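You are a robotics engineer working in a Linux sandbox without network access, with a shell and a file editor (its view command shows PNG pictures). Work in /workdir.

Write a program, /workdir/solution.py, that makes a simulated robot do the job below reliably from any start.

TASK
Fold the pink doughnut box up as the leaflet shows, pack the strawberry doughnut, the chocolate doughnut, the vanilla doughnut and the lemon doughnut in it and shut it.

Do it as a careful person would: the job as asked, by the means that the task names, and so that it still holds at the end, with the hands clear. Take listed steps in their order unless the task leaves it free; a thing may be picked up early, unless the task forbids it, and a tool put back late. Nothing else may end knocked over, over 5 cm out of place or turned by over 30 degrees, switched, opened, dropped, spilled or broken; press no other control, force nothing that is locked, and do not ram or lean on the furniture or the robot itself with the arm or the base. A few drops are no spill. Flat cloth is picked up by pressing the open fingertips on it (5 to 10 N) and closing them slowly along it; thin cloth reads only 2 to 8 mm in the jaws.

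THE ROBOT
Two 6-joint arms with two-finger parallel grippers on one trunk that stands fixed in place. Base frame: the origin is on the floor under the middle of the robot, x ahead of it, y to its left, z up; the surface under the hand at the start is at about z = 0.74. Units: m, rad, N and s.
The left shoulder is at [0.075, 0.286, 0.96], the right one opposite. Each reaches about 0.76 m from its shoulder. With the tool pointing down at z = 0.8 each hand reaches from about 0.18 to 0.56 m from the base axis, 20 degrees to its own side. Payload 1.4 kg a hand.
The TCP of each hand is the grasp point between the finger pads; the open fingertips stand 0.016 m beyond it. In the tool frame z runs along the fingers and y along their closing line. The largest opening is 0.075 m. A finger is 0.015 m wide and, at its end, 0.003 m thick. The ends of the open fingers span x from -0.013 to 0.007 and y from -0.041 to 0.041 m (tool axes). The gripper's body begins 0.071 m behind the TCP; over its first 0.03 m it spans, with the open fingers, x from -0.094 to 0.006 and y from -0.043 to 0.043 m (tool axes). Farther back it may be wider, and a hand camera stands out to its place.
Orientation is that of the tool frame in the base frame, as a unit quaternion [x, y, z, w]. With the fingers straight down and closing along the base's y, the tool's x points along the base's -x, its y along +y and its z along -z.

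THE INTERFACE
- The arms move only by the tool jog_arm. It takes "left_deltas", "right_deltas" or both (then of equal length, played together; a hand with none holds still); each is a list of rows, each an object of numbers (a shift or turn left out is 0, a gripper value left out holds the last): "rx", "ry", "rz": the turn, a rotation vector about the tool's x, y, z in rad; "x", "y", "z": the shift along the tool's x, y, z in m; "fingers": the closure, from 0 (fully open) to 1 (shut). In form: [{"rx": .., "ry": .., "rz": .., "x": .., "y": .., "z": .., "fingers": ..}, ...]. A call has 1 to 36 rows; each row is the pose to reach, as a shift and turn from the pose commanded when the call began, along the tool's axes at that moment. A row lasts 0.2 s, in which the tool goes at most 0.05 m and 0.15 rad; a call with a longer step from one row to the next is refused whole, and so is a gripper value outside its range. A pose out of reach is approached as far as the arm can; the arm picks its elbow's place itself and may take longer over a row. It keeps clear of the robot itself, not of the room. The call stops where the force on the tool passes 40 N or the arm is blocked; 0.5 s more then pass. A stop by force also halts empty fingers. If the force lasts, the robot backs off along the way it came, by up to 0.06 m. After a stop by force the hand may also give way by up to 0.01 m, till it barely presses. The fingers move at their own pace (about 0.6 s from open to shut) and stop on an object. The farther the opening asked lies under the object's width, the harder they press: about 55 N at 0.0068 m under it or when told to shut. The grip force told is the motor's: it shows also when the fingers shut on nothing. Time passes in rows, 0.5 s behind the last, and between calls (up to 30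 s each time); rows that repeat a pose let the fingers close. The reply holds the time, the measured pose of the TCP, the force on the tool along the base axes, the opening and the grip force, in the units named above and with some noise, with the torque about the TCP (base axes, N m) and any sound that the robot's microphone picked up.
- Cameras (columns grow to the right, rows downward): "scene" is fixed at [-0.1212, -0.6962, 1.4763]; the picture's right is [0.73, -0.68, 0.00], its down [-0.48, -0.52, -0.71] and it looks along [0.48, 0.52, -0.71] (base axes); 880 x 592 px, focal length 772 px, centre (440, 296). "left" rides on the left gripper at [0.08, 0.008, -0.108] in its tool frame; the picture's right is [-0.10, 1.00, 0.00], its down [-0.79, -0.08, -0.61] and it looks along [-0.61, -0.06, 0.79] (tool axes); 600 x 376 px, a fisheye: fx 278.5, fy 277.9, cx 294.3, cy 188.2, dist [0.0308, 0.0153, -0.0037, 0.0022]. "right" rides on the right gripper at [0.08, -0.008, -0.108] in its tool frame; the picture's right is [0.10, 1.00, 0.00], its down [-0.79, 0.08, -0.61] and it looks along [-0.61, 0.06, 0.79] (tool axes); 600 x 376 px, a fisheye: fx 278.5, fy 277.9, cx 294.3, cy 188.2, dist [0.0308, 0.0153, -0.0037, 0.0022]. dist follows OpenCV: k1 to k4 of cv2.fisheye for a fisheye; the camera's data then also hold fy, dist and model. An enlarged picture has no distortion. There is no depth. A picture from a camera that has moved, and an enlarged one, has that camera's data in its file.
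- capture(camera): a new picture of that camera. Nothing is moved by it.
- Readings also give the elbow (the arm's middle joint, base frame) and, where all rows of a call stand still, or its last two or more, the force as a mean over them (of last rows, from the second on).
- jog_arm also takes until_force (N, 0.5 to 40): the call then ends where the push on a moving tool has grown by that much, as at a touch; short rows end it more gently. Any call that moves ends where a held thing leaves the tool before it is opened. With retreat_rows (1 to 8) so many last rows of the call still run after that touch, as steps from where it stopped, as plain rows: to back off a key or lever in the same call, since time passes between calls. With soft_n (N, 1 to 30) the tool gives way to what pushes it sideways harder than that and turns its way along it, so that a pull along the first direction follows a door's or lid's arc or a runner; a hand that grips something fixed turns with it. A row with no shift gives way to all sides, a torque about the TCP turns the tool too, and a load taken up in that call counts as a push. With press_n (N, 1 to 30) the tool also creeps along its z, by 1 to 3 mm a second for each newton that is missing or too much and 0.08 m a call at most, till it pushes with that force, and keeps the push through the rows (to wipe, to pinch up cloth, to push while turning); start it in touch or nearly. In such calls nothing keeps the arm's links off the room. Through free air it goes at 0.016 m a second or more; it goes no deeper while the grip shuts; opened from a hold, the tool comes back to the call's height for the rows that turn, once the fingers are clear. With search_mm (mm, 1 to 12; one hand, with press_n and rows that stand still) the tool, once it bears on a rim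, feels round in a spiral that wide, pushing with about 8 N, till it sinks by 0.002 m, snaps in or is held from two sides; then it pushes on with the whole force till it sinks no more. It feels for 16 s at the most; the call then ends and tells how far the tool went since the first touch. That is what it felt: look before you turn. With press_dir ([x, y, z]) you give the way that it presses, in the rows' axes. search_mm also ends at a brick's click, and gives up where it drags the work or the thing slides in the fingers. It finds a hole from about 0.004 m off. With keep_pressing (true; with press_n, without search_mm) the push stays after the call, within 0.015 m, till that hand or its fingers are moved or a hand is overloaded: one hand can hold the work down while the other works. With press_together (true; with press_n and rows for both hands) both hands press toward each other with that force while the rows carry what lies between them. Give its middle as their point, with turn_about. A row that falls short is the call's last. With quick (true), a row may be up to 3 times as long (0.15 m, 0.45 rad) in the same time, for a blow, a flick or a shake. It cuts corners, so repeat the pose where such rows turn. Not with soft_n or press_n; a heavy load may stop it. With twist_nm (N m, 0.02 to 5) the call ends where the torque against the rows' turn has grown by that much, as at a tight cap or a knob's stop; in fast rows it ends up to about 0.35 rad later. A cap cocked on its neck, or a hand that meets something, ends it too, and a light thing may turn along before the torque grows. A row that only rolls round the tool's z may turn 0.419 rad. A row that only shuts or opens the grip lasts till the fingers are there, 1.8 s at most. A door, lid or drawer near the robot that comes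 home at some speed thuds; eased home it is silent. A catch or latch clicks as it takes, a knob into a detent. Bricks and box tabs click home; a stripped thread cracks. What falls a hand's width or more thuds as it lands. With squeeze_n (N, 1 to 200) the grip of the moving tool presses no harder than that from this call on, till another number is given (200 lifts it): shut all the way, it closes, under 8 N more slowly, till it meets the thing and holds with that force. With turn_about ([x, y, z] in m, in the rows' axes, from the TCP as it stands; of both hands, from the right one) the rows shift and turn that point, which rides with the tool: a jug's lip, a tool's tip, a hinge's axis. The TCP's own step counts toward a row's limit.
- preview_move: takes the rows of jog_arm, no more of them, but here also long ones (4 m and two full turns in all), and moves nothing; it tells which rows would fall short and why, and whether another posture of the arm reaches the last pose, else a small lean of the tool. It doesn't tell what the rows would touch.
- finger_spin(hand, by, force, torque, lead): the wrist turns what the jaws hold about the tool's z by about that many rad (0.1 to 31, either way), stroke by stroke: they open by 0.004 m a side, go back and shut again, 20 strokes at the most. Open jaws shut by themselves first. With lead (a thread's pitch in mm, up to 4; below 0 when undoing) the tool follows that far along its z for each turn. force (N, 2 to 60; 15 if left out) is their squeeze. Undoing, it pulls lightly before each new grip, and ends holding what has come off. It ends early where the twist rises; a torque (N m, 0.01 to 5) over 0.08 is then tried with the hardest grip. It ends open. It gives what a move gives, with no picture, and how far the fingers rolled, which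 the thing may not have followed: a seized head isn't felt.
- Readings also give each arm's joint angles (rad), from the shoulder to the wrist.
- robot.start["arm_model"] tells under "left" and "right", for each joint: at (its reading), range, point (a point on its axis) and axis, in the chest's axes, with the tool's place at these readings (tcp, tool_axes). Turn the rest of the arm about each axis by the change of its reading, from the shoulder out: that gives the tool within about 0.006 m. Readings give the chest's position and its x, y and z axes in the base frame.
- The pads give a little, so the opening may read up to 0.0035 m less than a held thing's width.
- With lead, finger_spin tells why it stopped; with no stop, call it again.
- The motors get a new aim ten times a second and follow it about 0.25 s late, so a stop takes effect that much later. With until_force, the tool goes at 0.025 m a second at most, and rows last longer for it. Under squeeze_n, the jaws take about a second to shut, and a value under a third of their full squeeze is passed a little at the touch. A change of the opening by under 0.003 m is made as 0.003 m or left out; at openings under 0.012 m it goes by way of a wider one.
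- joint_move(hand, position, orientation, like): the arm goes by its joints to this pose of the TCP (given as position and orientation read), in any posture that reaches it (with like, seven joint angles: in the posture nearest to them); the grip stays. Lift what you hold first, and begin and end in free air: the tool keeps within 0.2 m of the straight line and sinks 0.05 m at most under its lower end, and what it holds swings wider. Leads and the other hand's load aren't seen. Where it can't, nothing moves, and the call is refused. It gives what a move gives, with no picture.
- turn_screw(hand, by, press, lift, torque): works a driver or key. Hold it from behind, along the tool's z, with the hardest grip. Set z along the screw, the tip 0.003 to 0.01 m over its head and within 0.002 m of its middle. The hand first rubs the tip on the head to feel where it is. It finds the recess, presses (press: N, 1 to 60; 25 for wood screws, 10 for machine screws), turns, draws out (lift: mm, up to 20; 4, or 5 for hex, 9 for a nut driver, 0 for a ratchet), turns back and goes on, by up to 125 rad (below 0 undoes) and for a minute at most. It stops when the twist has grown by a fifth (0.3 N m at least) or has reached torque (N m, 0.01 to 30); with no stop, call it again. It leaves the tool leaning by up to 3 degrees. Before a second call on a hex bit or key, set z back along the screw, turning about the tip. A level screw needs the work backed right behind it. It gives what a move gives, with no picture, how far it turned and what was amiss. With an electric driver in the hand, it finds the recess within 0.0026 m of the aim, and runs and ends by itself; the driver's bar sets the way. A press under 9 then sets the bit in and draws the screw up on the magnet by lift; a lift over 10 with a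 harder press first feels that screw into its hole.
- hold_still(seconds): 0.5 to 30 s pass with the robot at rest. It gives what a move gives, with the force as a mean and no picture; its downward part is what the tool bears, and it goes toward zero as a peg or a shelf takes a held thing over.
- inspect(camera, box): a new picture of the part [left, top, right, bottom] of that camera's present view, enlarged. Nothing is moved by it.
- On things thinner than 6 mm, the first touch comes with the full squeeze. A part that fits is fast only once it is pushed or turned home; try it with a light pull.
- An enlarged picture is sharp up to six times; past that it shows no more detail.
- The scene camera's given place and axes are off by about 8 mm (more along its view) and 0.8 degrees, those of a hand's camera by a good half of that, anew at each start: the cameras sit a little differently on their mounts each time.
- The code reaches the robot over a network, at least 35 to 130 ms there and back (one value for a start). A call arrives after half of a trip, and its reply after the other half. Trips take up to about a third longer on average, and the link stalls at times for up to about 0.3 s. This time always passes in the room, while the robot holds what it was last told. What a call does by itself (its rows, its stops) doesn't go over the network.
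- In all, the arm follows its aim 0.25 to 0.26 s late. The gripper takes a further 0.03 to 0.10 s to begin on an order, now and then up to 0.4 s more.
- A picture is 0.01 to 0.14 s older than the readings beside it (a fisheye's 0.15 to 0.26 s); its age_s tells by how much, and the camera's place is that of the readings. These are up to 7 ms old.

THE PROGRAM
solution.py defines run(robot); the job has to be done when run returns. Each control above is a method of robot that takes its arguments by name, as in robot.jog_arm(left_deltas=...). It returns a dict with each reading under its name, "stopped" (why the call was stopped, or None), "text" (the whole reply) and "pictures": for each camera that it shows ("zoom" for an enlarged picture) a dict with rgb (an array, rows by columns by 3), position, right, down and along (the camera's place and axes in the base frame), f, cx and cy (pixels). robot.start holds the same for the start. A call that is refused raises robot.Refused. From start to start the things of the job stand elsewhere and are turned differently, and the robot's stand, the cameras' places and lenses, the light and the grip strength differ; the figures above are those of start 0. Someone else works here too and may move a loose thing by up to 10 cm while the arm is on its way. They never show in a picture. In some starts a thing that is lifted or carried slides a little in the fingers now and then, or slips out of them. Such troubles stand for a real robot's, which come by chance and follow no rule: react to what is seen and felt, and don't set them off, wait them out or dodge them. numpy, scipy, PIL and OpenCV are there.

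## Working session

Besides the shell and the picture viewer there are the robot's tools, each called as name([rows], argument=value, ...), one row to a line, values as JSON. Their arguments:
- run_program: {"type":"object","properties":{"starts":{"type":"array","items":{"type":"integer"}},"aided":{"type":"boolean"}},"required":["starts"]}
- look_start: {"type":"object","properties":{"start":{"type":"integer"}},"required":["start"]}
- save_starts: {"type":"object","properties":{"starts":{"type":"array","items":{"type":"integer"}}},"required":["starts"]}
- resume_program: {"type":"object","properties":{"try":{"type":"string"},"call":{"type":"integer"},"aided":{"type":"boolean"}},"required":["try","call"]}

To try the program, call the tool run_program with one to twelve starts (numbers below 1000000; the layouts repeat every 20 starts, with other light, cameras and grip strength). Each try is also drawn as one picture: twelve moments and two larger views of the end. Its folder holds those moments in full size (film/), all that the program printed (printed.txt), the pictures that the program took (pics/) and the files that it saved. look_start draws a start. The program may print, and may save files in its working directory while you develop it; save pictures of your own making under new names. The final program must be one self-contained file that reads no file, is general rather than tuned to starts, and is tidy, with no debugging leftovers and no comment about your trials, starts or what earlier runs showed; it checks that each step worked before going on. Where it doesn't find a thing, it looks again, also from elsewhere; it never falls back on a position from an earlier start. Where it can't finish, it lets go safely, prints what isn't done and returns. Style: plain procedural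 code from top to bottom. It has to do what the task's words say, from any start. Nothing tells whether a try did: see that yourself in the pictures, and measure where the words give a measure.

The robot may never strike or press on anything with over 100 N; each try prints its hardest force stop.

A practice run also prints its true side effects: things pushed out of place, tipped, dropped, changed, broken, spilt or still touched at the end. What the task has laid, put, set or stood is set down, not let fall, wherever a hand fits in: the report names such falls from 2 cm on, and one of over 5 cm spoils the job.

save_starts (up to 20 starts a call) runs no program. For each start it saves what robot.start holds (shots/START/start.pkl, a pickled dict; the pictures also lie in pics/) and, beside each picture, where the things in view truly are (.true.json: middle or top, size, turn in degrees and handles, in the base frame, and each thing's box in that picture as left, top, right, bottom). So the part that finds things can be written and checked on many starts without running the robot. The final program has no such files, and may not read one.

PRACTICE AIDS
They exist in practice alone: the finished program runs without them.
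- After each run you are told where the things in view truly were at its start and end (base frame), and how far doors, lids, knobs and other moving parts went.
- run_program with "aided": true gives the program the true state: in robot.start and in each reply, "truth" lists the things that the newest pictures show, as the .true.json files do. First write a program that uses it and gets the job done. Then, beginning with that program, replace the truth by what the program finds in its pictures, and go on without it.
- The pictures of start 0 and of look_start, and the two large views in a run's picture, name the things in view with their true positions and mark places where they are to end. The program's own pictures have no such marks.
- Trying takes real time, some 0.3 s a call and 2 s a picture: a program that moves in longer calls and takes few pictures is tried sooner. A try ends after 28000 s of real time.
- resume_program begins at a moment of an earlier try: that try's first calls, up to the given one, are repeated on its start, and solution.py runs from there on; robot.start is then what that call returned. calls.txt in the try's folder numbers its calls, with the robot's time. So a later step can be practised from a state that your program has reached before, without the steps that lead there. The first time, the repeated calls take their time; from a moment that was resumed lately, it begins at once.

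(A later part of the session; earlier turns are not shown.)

resume_program(try="030_start2", call=170, aided=true)

```text
start 2: the program ran to its end; ended at 468 s after 97 calls; force stops 0; side effects: doughnut box is still touched; doughnut box front is still touched; doughnut box inner is still touched; picture: runs/040_start2/film.png
truly, at the start (base frame, m): pink doughnut box middle [0.439, -0.141, 0.741], turned 176.0 degrees; strawberry doughnut middle [0.399, 0.247, 0.755], turned 175.0 degrees; pink doughnut box inside top [0.439, -0.143, 0.743], turned 176.0 degrees; chocolate doughnut middle [0.392, 0.162, 0.755], turned -114.0 degrees; vanilla doughnut middle [0.484, 0.241, 0.754], turned -44.0 degrees; lemon doughnut middle [0.477, 0.156, 0.755], turned 25.0 degrees; pink doughnut box right side middle [0.324, -0.133, 0.741], turned to 0.0 degrees (shut 90.0, open 0.0); doughnut tray middle [0.438, 0.201, 0.745], turned -94.0 degrees; pink doughnut box right front ear middle [0.333, -0.01, 0.741], turned to -0.0 degrees (shut 90.0, open 0.0); pink doughnut box right back ear middle [0.315, -0.252, 0.741], turned to 0.0 degrees (shut 90.0, open 0.0); pink doughnut box inner wall middle [0.452, 0.034, 0.741], turned to 0.0 degrees (shut 90.0, open 0.0); pink doughnut box front wall middle [0.448, -0.021, 0.741], turned to -0.0 degrees (shut 90.0, open 0.0); pink doughnut box wall top middle [0.45, 0.007, 0.741], turned to 0.0 degrees (shut 90.0, open 0.0); pink doughnut box back wall middle [0.43, -0.261, 0.741], turned to 0.0 degrees (shut 90.0, open 0.0); pink doughnut box left side middle [0.555, -0.149, 0.741], turned to 0.0 degrees (shut 90.0, open 0.0); pink doughnut box right lid wing middle [0.316, -0.372, 0.741], turned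 to 0.0 degrees (shut 90.0, open 0.0)
truly, at the end (base frame, m): pink doughnut box middle [0.338, -0.242, 0.746], turned 179.0 degrees; strawberry doughnut middle [0.399, 0.247, 0.755], turned 175.0 degrees; pink doughnut box inside top [0.338, -0.244, 0.747], turned 179.0 degrees; chocolate doughnut middle [0.392, 0.162, 0.755], turned -114.0 degrees; vanilla doughnut middle [0.484, 0.241, 0.754], turned -44.0 degrees; lemon doughnut middle [0.477, 0.156, 0.755], turned 25.0 degrees; pink doughnut box front wall middle [0.339, -0.145, 0.766], turned to 89.7 degrees (shut 90.0, open 0.0); pink doughnut box inner wall middle [0.339, -0.152, 0.769], turned to 108.6 degrees (shut 90.0, open 0.0); pink doughnut box right front ear middle [0.276, -0.147, 0.767], turned to 89.6 degrees (shut 90.0, open 0.0); pink doughnut box wall top middle [0.339, -0.147, 0.791], turned to 68.3 degrees (shut 90.0, open 0.0); pink doughnut box left back ear middle [0.402, -0.335, 0.775], turned to 90.2 degrees (shut 90.0, open 0.0); pink doughnut box left front ear middle [0.402, -0.149, 0.767], turned to 89.6 degrees (shut 90.0, open 0.0); pink doughnut box left side middle [0.43, -0.242, 0.77], turned to 88.3 degrees (shut 90.0, open 0.0); pink doughnut box right side middle [0.246, -0.24, 0.77], turned to 88.3 degrees (shut 90.0, open 0.0); pink doughnut box back wall middle [0.337, -0.363, 0.75], turned to -2.5 degrees (shut 90.0, open 0.0); pink doughnut box right back ear middle [0.272, -0.334, 0.775], turned to 89.5 degrees (shut 90.0, open 0.0)
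truly, parts that move: pink doughnut box right side turns from 90 (shut) to 0 (open) degrees: 0 at the start, 0 to 88.3 on the way, 88.3 at the end; pink doughnut box right front ear turns from 90 (shut) to 0 (open) degrees: -0 at the start, -0 to 104.1 on the way, 89.6 at the end; pink doughnut box right back ear turns from 90 (shut) to 0 (open) degrees: 0 at the start, 0 to 89.6 on the way, 89.5 at the end; pink doughnut box inner wall turns from 90 (shut) to 0 (open) degrees: 0 at the start, 0 to 124.6 on the way, 108.6 at the end; pink doughnut box front wall turns from 90 (shut) to 0 (open) degrees: -0 at the start, -0 to 92.7 on the way, 89.7 at the end; pink doughnut box wall top turns from 90 (shut) to 0 (open) degrees: 0 at the start, -0.6 to 69.8 on the way, 68.3 at the end; pink doughnut box back wall turns from 90 (shut) to 0 (open) degrees: 0 at the start, -3.3 to 0 on the way, -2.5 at the end; pink doughnut box left side turns from 90 (shut) to 0 (open) degrees: 0 at the start, 0 to 88.3 on the way, 88.3 at the end
EARANCE -3 [46, 14]
4 [58.1 89.6 56.4] [2.1, 0.6, 7.5] 423  [90.4, 46.7, 122.1, 87.5, 87.5] [-2.8  2.1] 0
CLEARANCE -9 [46, 14]
12 [57.3 89.2 53.6] [-1.4, -1.2, 11.9] 424  [90.4, 48.5, 121.4, 87.6, 87.6] [-2.8  2.1] 1
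CLEARANCE -13 [46, 14]
20 [56.7 89.3 53.8] [1.4, -0.4, 17.3] 426  [90.3, 49.6, 120.8, 87.6, 87.6] [-2.8  2.1] 1
CLEARANCE -8 [46, 14]
27 [56.  90.1 52.9] [-0.5, -0.4, 23.7] 428  [90.0, 53.3, 118.1, 87.6, 87.6] [-2.8  2.1] 1
CLEARANCE -3 [4, 14]
430 squeezed [89.8, 69.8, 108.2, 88.3, 88.3] [-2.8  2.1] 4
CLEARANCE -3 [4, 14]
434 press near 0.67 {'front': '91/90', 'inner': '122/109', 'top': '52/70', 'near front ear': '92/90', 'far front ear': '90/90', 'far side': '88/88', 'near side': '88/88', 'far back ear': '90/90', 'near back ear': '88/90', 'back': '0/-3'} [ 345.4 -247.2] 1.1 ([0.341, -0.245], 0.0)
CLEARANCE 2 [4, 14]
CLEARANCE 7 [4, 14]
CLEARANCE 8 [4, 14]
CLEARANCE -4 [4, 14]
4 [58.2 90.9 52.5] [1.2, -0.2, 5.9] 438  [89.8, 69.4, 108.7, 88.3, 88.3] [-4.4  2.2] 5
CLEARANCE -4 [4, 14]
12 [57.6 91.4 52.3] [0.6, 1.6, 12.1] 440  [89.8, 69.5, 108.7, 88.3, 88.3] [-4.4  2.2] 5
CLEARANCE -7 [46, 14]
20 [57.5 90.8 52.3] [2.8, 1.4, 17.8] 442  [89.8, 69.6, 108.6, 88.3, 88.3] [-4.4  2.2] 4
CLEARANCE -14 [46, 14]
27 [56.3 90.3 51.5] [1.4, 1.0, 25.6] 443  [89.8, 69.7, 108.6, 88.3, 88.3] [-5.4  2.2] 4
CLEARANCE -3 [4, 14]
446 squeezed [89.8, 69.6, 108.8, 88.3, 88.3] [-6.4  3.2] 3
CLEARANCE -4 [3, 14]
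449 press near 0.66 {'front': '91/90', 'inner': '122/109', 'near front ear': '92/90', 'top': '53/69', 'far front ear': '90/90', 'far side': '88/88', 'near side': '88/88', 'far back ear': '90/90', 'near back ear': '88/90', 'back': '0/-3'} [ 343.6 -245.7] 0.5 ([0.339, -0.244], -1.0)
CLEARANCE 4 [4, 14]
CLEARANCE 1 [4, 14]
CLEARANCE 11 [4, 14]
CLEARANCE 13 [4, 14]
CLEARANCE -1 [4, 14]
4 [57.4 92.3 52.7] [1.5, 1.7, 6.2] 455  [89.8, 68.8, 108.9, 88.3, 88.3] [-4.6  1.7] 4
CLEARANCE -4 [4, 14]
12 [57.2 91.9 52.5] [-0.5, 0.4, 11.7] 456  [89.8, 69.0, 108.8, 88.3, 88.3] [-4.6  1.7] 4
CLEARANCE -4 [46, 14]
20 [57.  90.9 52.2] [-1.5, 0.7, 18.2] 458  [89.8, 69.7, 108.2, 88.3, 88.3] [-4.6  1.7] 4
CLEARANCE -12 [46, 14]
27 [56.6 90.4 51.7] [-0.3, 2.3, 25.4] 460  [89.8, 69.8, 108.1, 88.3, 88.3] [-4.6  2.7] 3
CLEARANCE -3 [4, 14]
462 squeezed [89.8, 69.7, 108.6, 88.3, 88.3] [-5.6  2.7] 2
CLEARANCE -2 [3, 14]
stopped: stopped in row 4 (left hand): the held thing left the tool; the commanded pose is now the measured one
False
468 end [89.7, 68.3, 108.6, 88.3, 88.3] [-5.6  3.7] 3
```

```bash
cd /workdir && ls && wc -l src/*.py dev/*.py && cat mk.sh
```

```text
dev
mk.sh
pics
runs
shots
solution.py
src
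start0
   142 src/a_kin.py
    53 src/b_box.py
   130 src/c_model.py
   286 src/d_see.py
   201 src/e_move.py
   178 src/f_fold.py
    55 src/g_ears.py
    79 src/h_front.py
    36 dev/cal1.py
    35 dev/cal2.py
    18 dev/cal3.py
     5 dev/cal4.py
    27 dev/cal5.py
    18 dev/cal6.py
   133 dev/dbg.py
    17 dev/exp1.py
    22 dev/exp10.py
    19 dev/exp11.py
    33 dev/exp12.py
    29 dev/exp13.py
    48 dev/exp14.py
    10 dev/exp15.py
    22 dev/exp16.py
     5 dev/exp17.py
     5 dev/exp18.py
    16 dev/exp19.py
    30 dev/exp2.py
    13 dev/exp20.py
    19 dev/exp21.py
    19 dev/exp22.py
    14 dev/exp23.py
    15 dev/exp24.py
     6 dev/exp25.py
    28 dev/exp3.py
    23 dev/exp4.py
    24 dev/exp5.py
    29 dev/exp6.py
    33 dev/exp7.py
    29 dev/exp8.py
    22 dev/exp9.py
    49 dev/exp_cal.py
    64 dev/fit0.py
    27 dev/geo.py
    24 dev/geom0.py
    21 dev/kin0.py
    19 dev/mont.py
    20 dev/off.py
    83 dev/pinch.py
    17 dev/plate.py
    19 dev/rect.py
    12 dev/showlog.py
    13 dev/stiff.py
    12 dev/t3.py
     8 dev/t_fit.py
    13 dev/t_kin.py
    24 dev/tips.py
  2351 total
#!/bin/sh
cd /workdir; cat src/[a-y]_*.py dev/dbg.py "$@" > solution.py; python3 -c "import solution"
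```

```bash
cd /workdir && cat src/a_kin.py src/b_box.py src/c_model.py
```

```text
import cv2
import numpy as np
from scipy.optimize import lsq_linear
from scipy.spatial.transform import Rotation

HANDS = ("left", "right")
TABLE = 0.74
UP = np.array([0.0, 0.0, 1.0])


# ---------------------------------------------------------------- frames

def unit(v):
    v = np.asarray(v, float)
    return v / np.linalg.norm(v)


def turn(axis, angle):
    return cv2.Rodrigues(unit(axis) * angle)[0]


def frame(R=np.eye(3), p=(0, 0, 0)):
    T = np.eye(4)
    T[:3, :3], T[:3, 3] = R, p
    return T


def shifted(T, shift):
    return frame(p=shift) @ T


def inverse(T):
    return frame(T[:3, :3].T, -T[:3, :3].T @ T[:3, 3])


def apply(T, points):
    return np.asarray(points, float) @ T[:3, :3].T + T[:3, 3]


def twist(v):
    """The frame of a small motion: shift v[:3] and rotation vector v[3:]."""
    return frame(cv2.Rodrigues(np.array(v[3:], float))[0], v[:3])


def untwist(T):
    return np.r_[T[:3, 3], Rotation.from_matrix(T[:3, :3]).as_rotvec()]


def swing(point, axis, angle):
    """The motion that turns about a line."""
    R = turn(axis, angle)
    return frame(R, np.asarray(point) - R @ point)


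def on_table(x, y, yaw):
    return frame(turn(UP, yaw), (x, y, TABLE))


# ---------------------------------------------------------------- the arms' kinematics

ARM_BASE = {"left": np.array([0.06, 0.3, 0.96]), "right": np.array([0.06, -0.3, 0.96])}
SHOULDER, UPPER_ARM, WRIST = 0.02, 0.264, 0.074
FOREARM, FOREARM_BEND = np.hypot(0.245, 0.06), np.arctan2(0.06, 0.245)
WRIST_TO_TCP = np.array([0.044, 0.0, 0.1663])
JOINT_LOW = np.array([-2.5, -1.52, 0.5, -1.52, -1.52, -2.04])
JOINT_HIGH = np.array([2.5, 2.04, 3.04, 1.52, 1.52, 2.04])
TIP = 0.016


def joints_read(reply, hand):
    """The six joint angles, counted alike for both arms."""
    q = reply[hand + "_joint angles"]
    s = 1.0 if hand == "left" else -1.0
    return np.array([-s * q[0], q[1], q[3], q[4], s * (q[5] - np.pi / 2), s * q[6]])


def arm_chain(hand, q):
    """The tool's frame, and a point on each joint's axis with that axis."""
    out = np.array([np.cos(q[0]), np.sin(q[0]), 0.0])
    side = np.array([-out[1], out[0], 0.0])
    lean = (q[1], q[1] + q[2] - FOREARM_BEND, q[1] + q[2] + q[3])
    points = [ARM_BASE[hand], ARM_BASE[hand] + SHOULDER * out]
    for length, angle in zip((UPPER_ARM, FOREARM, WRIST), lean):
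        points.append(points[-1] + length * (np.sin(angle) * out + np.cos(angle) * UP))
    link = np.sin(lean[2]) * out + np.cos(lean[2]) * UP
    across = np.cross(link, side)
    z = np.cos(q[4]) * link + np.sin(q[4]) * side
    y = np.cos(q[4]) * side - np.sin(q[4]) * link
    x = -np.cos(q[5]) * across - np.sin(q[5]) * y
    R = np.column_stack([x, np.cross(z, x), z])
    axes = np.array([UP, side, side, side, across, -z])
    return frame(R, points[-1] + R @ WRIST_TO_TCP), np.array(points + points[-1:]), axes


def forward(hand, q):
    return arm_chain(hand, q)[0]


def backward(hand, T):
    """The joint angles of a tool frame, and the room left to the nearest limit (below 0: out of reach)."""
    R = T[:3, :3]
    w = T[:3, 3] - R @ WRIST_TO_TCP - ARM_BASE[hand]
    q1 = np.arctan2(w[1], w[0])
    out = np.array([np.cos(q1), np.sin(q1), 0.0])
    side = np.array([-out[1], out[0], 0.0])
    q5 = np.arcsin(np.clip(R[:, 2] @ side, -1, 1))
    lean = np.arctan2(R[:, 2] @ out, R[2, 2]) % (2 * np.pi)
    link = np.sin(lean) * out + np.cos(lean) * UP
    y = np.cos(q5) * side - np.sin(q5) * link
    across = -np.cos(lean) * out + np.sin(lean) * UP
    q6 = np.arctan2(-R[:, 0] @ y, -R[:, 0] @ across)
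    r, h = (w - WRIST * link) @ out - SHOULDER, w[2] - WRIST * link[2]
    cosine = (r * r + h * h - UPPER_ARM ** 2 - FOREARM ** 2) / (2 * UPPER_ARM * FOREARM)
    bend = np.arccos(np.clip(cosine, -1, 1))
    q2 = np.arctan2(r, h) - np.arctan2(FOREARM * np.sin(bend), UPPER_ARM + FOREARM * np.cos(bend))
    q3 = bend + FOREARM_BEND
    q = np.array([q1, q2, q3, lean - q2 - q3, q5, q6])
    return q, room_at(q) - 3.0 * max(0.0, cosine - 1)


def room_at(q):
    """How far these joint angles are from the nearest limit."""
    return min(np.min(q - JOINT_LOW), np.min(JOINT_HIGH - q))


def tip_of(T):
    return apply(T, (0, 0, TIP))


def joints_for(hand, T, margin=0.05):
    """Joint angles that put the fingertips where this frame has them, turned as near to it as the limits allow."""
    q, room = backward(hand, T)
    if room >= margin:
        return q
    low, high = JOINT_LOW + margin, JOINT_HIGH - margin
    q = np.clip(q, low, high)
    for _ in range(8):
        F, points, axes = arm_chain(hand, q)
        J = np.c_[np.cross(axes, tip_of(F) - points), 0.02 * axes].T
        miss = np.r_[tip_of(T) - tip_of(F), 0.02 * untwist(T @ inverse(F))[3:]]
        q = q + lsq_linear(J, miss, (np.maximum(low - q, -0.3), np.minimum(high - q, 0.3)), method="bvls").x
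    return q


# ---------------------------------------------------------------- the blank
# Box frame: origin on the table under the floor's middle, y to the front wall, x to the far side.

CARD = 0.003


def make_panels():
    """Each panel: its parent, a point on its crease, the way out from the crease, its flat outline."""
    def mirrored(half):
        return half + [(-x, y) for x, y in half[::-1]]

    table = {
        "floor": (None, (0, 0), (0, 1), mirrored([(91.5, -96.5), (91.5, 96.5)])),
        "front": ("floor", (0, 96.5), (0, 1), mirrored([(90.5, 96.5), (92.3, 101), (92.3, 144.6)])),
        "top": ("front", (0, 144.6), (0, 1), mirrored([(88.3, 144.6), (88.3, 151.3)])),
        "inner": ("top", (0, 151.3), (0, 1), mirrored([(88.4, 151.3), (85.4, 196.2)])),
        "back": ("floor", (0, -96.5), (0, -1), mirrored([(90.8, -144.5), (90.8, -96.5)])),
        "lid": ("back", (0, -144.5), (0, -1), mirrored([(87.3, -326.6), (87.3, -144.5)])),
        "flap": ("lid", (0, -326.6), (0, -1), mirrored([(70.5, -365.8), (81.8, -326.6)])),
    }
    for name, s in (("near", -1), ("far", 1)):
        for part, parent, point, way, outline in (
                ("side", "floor", (91.5, 0), (1, 0), [(91.5, -93.1), (138.9, -93.1), (138.9, 93.1), (91.5, 93.1)]),
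                ("front ear", name + " side", (116, 93.1), (0, 1),
                 [(94.4, 93.1), (137, 93.1), (137, 132.5), (127.1, 152.1), (94.4, 152.1)]),
                ("back ear", name + " side", (116, -93.1), (0, -1),
                 [(94.4, -147.7), (127.2, -147.7), (137, -128), (137, -93.1), (94.4, -93.1)]),
                ("wing", "lid", (87.3, -235), (1, 0),
                 [(87.3, -319.3), (126.6, -303.7), (126.6, -193.5), (118.6, -178), (111.1, -166.2), (102.9, -157.4),
                  (94.4, -151.5), (87.3, -150.2)])):
            table[name + " " + part] = (parent, (s * point[0], point[1]), (s * way[0], way[1]),
                                        [(s * x, y) for x, y in outline][::s])
    return {name: {"parent": parent, "point": np.r_[np.array(point) / 1000, CARD / 2], "way": np.r_[way, 0.0],
                   "axis": np.cross(np.r_[way, 0.0], UP), "outline": np.array(outline, float) / 1000}
            for name, (parent, point, way, outline) in table.items()}


PANELS = make_panels()
TABS = [np.array([(s * 67.6, 196.2), (s * 65.9, 199.1), (s * 34.5, 199.1), (s * 32.8, 196.2)][::s]) / 1000
        for s in (-1, 1)]
PIECES = [(name, panel["outline"]) for name, panel in PANELS.items()] + [("inner", tab) for tab in TABS]
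SLOTS = [np.array([(s * 31.9, 87.8), (s * 68.5, 87.8), (s * 68.5, 92), (s * 31.9, 92)][::s]) / 1000 for s in (-1, 1)]


def panel_frames(angles):
    """For each panel the motion from its flat place to its folded one, in the box frame."""
    frames = {"floor": np.eye(4)}
    for name, panel in PANELS.items():
        if panel["parent"]:
            frames[name] = frames[panel["parent"]] @ swing(panel["point"], panel["axis"], angles.get(name, 0.0))
    return frames


# ---------------------------------------------------------------- what is known of the arms, cameras and box
# One estimate with its covariance holds each arm's errors, the cameras' mounts, the box's place and its creases.

CREASES = [name for name in PANELS if name != "floor"]
ARM_AT = {"left": 0, "right": 30}
SCENE_AT, BOX_AT, CREASE_AT = 60, 66, 69
# For each joint: zero error, camera mount, sag under load, play under load, play against the motor.
ARM_GUESS = np.r_[np.zeros(12), 0, 1.5, 0.3, 6, 5, 5, 0, 0, 0, 2, 1.5, 3, -3, -1.2, 0, -0.5, -1, -1] / 1000
ARM_DOUBT = np.r_[10, 30, 30, 40, 40, 40, 3, 3, 5, 8, 8, 8, 0.1, 1, 1.5, 4, 6, 6,
                  0.1, 0.1, 0.1, 1.5, 1.5, 3, 1.5, 0.7, 0.7, 0.7, 1, 1] / 1000
STIFFNESS = np.array([80.0, 80.0, 80.0, 40.0, 10.0, 10.0])


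def camera_frame(picture):
    U, _, V = np.linalg.svd(np.column_stack([picture["right"], picture["down"], picture["along"]]))
    return frame(U @ V, picture["position"])


def tool_read(reply, hand):
    return frame(Rotation.from_quat(reply[hand + "_orientation"]).as_matrix(), reply[hand + "_position"])


def new_state(robot):
    start = robot.start
    doubt = np.r_[ARM_DOUBT, ARM_DOUBT, 0.007, 0.007, 0.012, [0.012] * 3, 0.1, 0.1, 0.5, [0.002] * len(CREASES)]
    S = {"robot": robot, "x": np.r_[ARM_GUESS, ARM_GUESS, np.zeros(9 + len(CREASES))], "P": np.diag(doubt ** 2),
         "q": {}, "aim": {}, "width": {}, "mount": {}, "drag": {}, "way": {}, "push": {}, "astray": set(),
         "clicks": 0}
    note_readings(S, start)
    S["aimed width"] = dict(S["width"])
    for hand in HANDS:
        S["aim"][hand] = S["q"][hand].copy()
        S["mount"][hand] = inverse(tool_read(start, hand)) @ camera_frame(start["pictures"][hand])
        S["drag"][hand] = np.array([np.zeros(6), np.ones(6)])
        S["way"][hand], S["push"][hand] = np.zeros(6), np.zeros(3)
    return S


def note_readings(S, reply):
    S["reply"] = reply
    for hand in HANDS:
        q = joints_read(reply, hand)
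        T, points, axes = arm_chain(hand, q)
        J = np.c_[np.cross(axes, T[:3, 3] - points) / 0.0002, axes / 0.0015].T
        miss = np.r_[(reply[hand + "_position"] - T[:3, 3]) / 0.0002,
                     untwist(tool_read(reply, hand) @ inverse(T))[3:] / 0.0015]
        S["q"][hand] = q + np.linalg.solve(J.T @ J + np.eye(6) / 0.0015 ** 2, J.T @ miss)
        S["width"][hand] = reply[hand + "_grip_width"]


def push_torques(hand, q, push):
    """The torques about the joints of a push: a force at the fingertips' middle, and maybe a torque."""
    T, points, axes = arm_chain(hand, q)
    torque = push[3:] if len(push) > 3 else 0.0
    return np.sum(axes * (np.cross(tip_of(T) - points, push[:3]) + torque), axis=1)


def weight_torques(hand, q):
    T, points, axes = arm_chain(hand, q)
    centres = np.array([(points[1] + points[2]) / 2, (points[2] + points[3]) / 2, 0.3 * points[3] + 0.7 * points[4],
                        apply(T, (-0.044, 0, -0.16)), apply(T, (-0.04, 0, -0.085))])
    weights = 9.81 * np.array([1.2, 1.0, 0.45, 0.4, 0.55])
    arms = np.einsum("jk,jlk->jl", axes, np.cross(centres[None] - points[:, None], -UP))
    return np.sum(arms * weights * (np.arange(2, 7)[None] > np.arange(6)[:, None]), axis=1)


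def joint_errors(errors, load, lead):
    """How far the links lie from the motors' readings, under this load and with the aim leading by so much."""
    return (errors[:6] + errors[12:18] * load + errors[18:24] * np.tanh(load / 0.05)
            + errors[24:30] * np.tanh(lead / 0.005))


def arm_errors(S, hand):
    return S["x"][ARM_AT[hand]:ARM_AT[hand] + 30]


def load_and_lead(S, hand):
    """The torques on the joints, and how far the aims lead beyond what the hand's push takes."""
    q = S["q"][hand]
    torques = push_torques(hand, q, S["push"][hand])
    return weight_torques(hand, q) - torques, S["aim"][hand] - q - torques / STIFFNESS


def true_joints(S, hand):
    return S["q"][hand] + joint_errors(arm_errors(S, hand), *load_and_lead(S, hand))


def true_tool(S, hand):
    return forward(hand, true_joints(S, hand))


def box_frame(S):
    return on_table(*S["x"][BOX_AT:BOX_AT + 3])


def crease_angles(S):
    return dict(zip(CREASES, S["x"][CREASE_AT:]))


def expect(S, index, value, doubt):
    """Replace what is known of one number by a guess."""
    S["x"][index] = value
    S["P"][index, :] = S["P"][:, index] = 0.0
    S["P"][index, index] = doubt ** 2


def expect_crease(S, name, degrees, doubt):
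    expect(S, CREASE_AT + CREASES.index(name), np.radians(degrees), np.radians(doubt))


def box_may_have_moved(S, shift):
    for k, doubt in enumerate((shift, shift, 6 * shift)):
        S["P"][BOX_AT + k, BOX_AT + k] += doubt ** 2


def crease_frame(S, name, degrees=0.0):
    """The frame of a panel when folded so far: origin on its crease, x out along it, z off its inner face."""
    panel = PANELS[name]
    flat = frame(np.column_stack([panel["way"], -panel["axis"], UP]), panel["point"])
    return box_frame(S) @ panel_frames(crease_angles(S))[panel["parent"]] @ flat @ folded(degrees)


def folded(degrees):
    return frame(turn((0, -1, 0), np.radians(degrees)))


def degrees_of(S, name):
    return np.degrees(crease_angles(S)[name])
```

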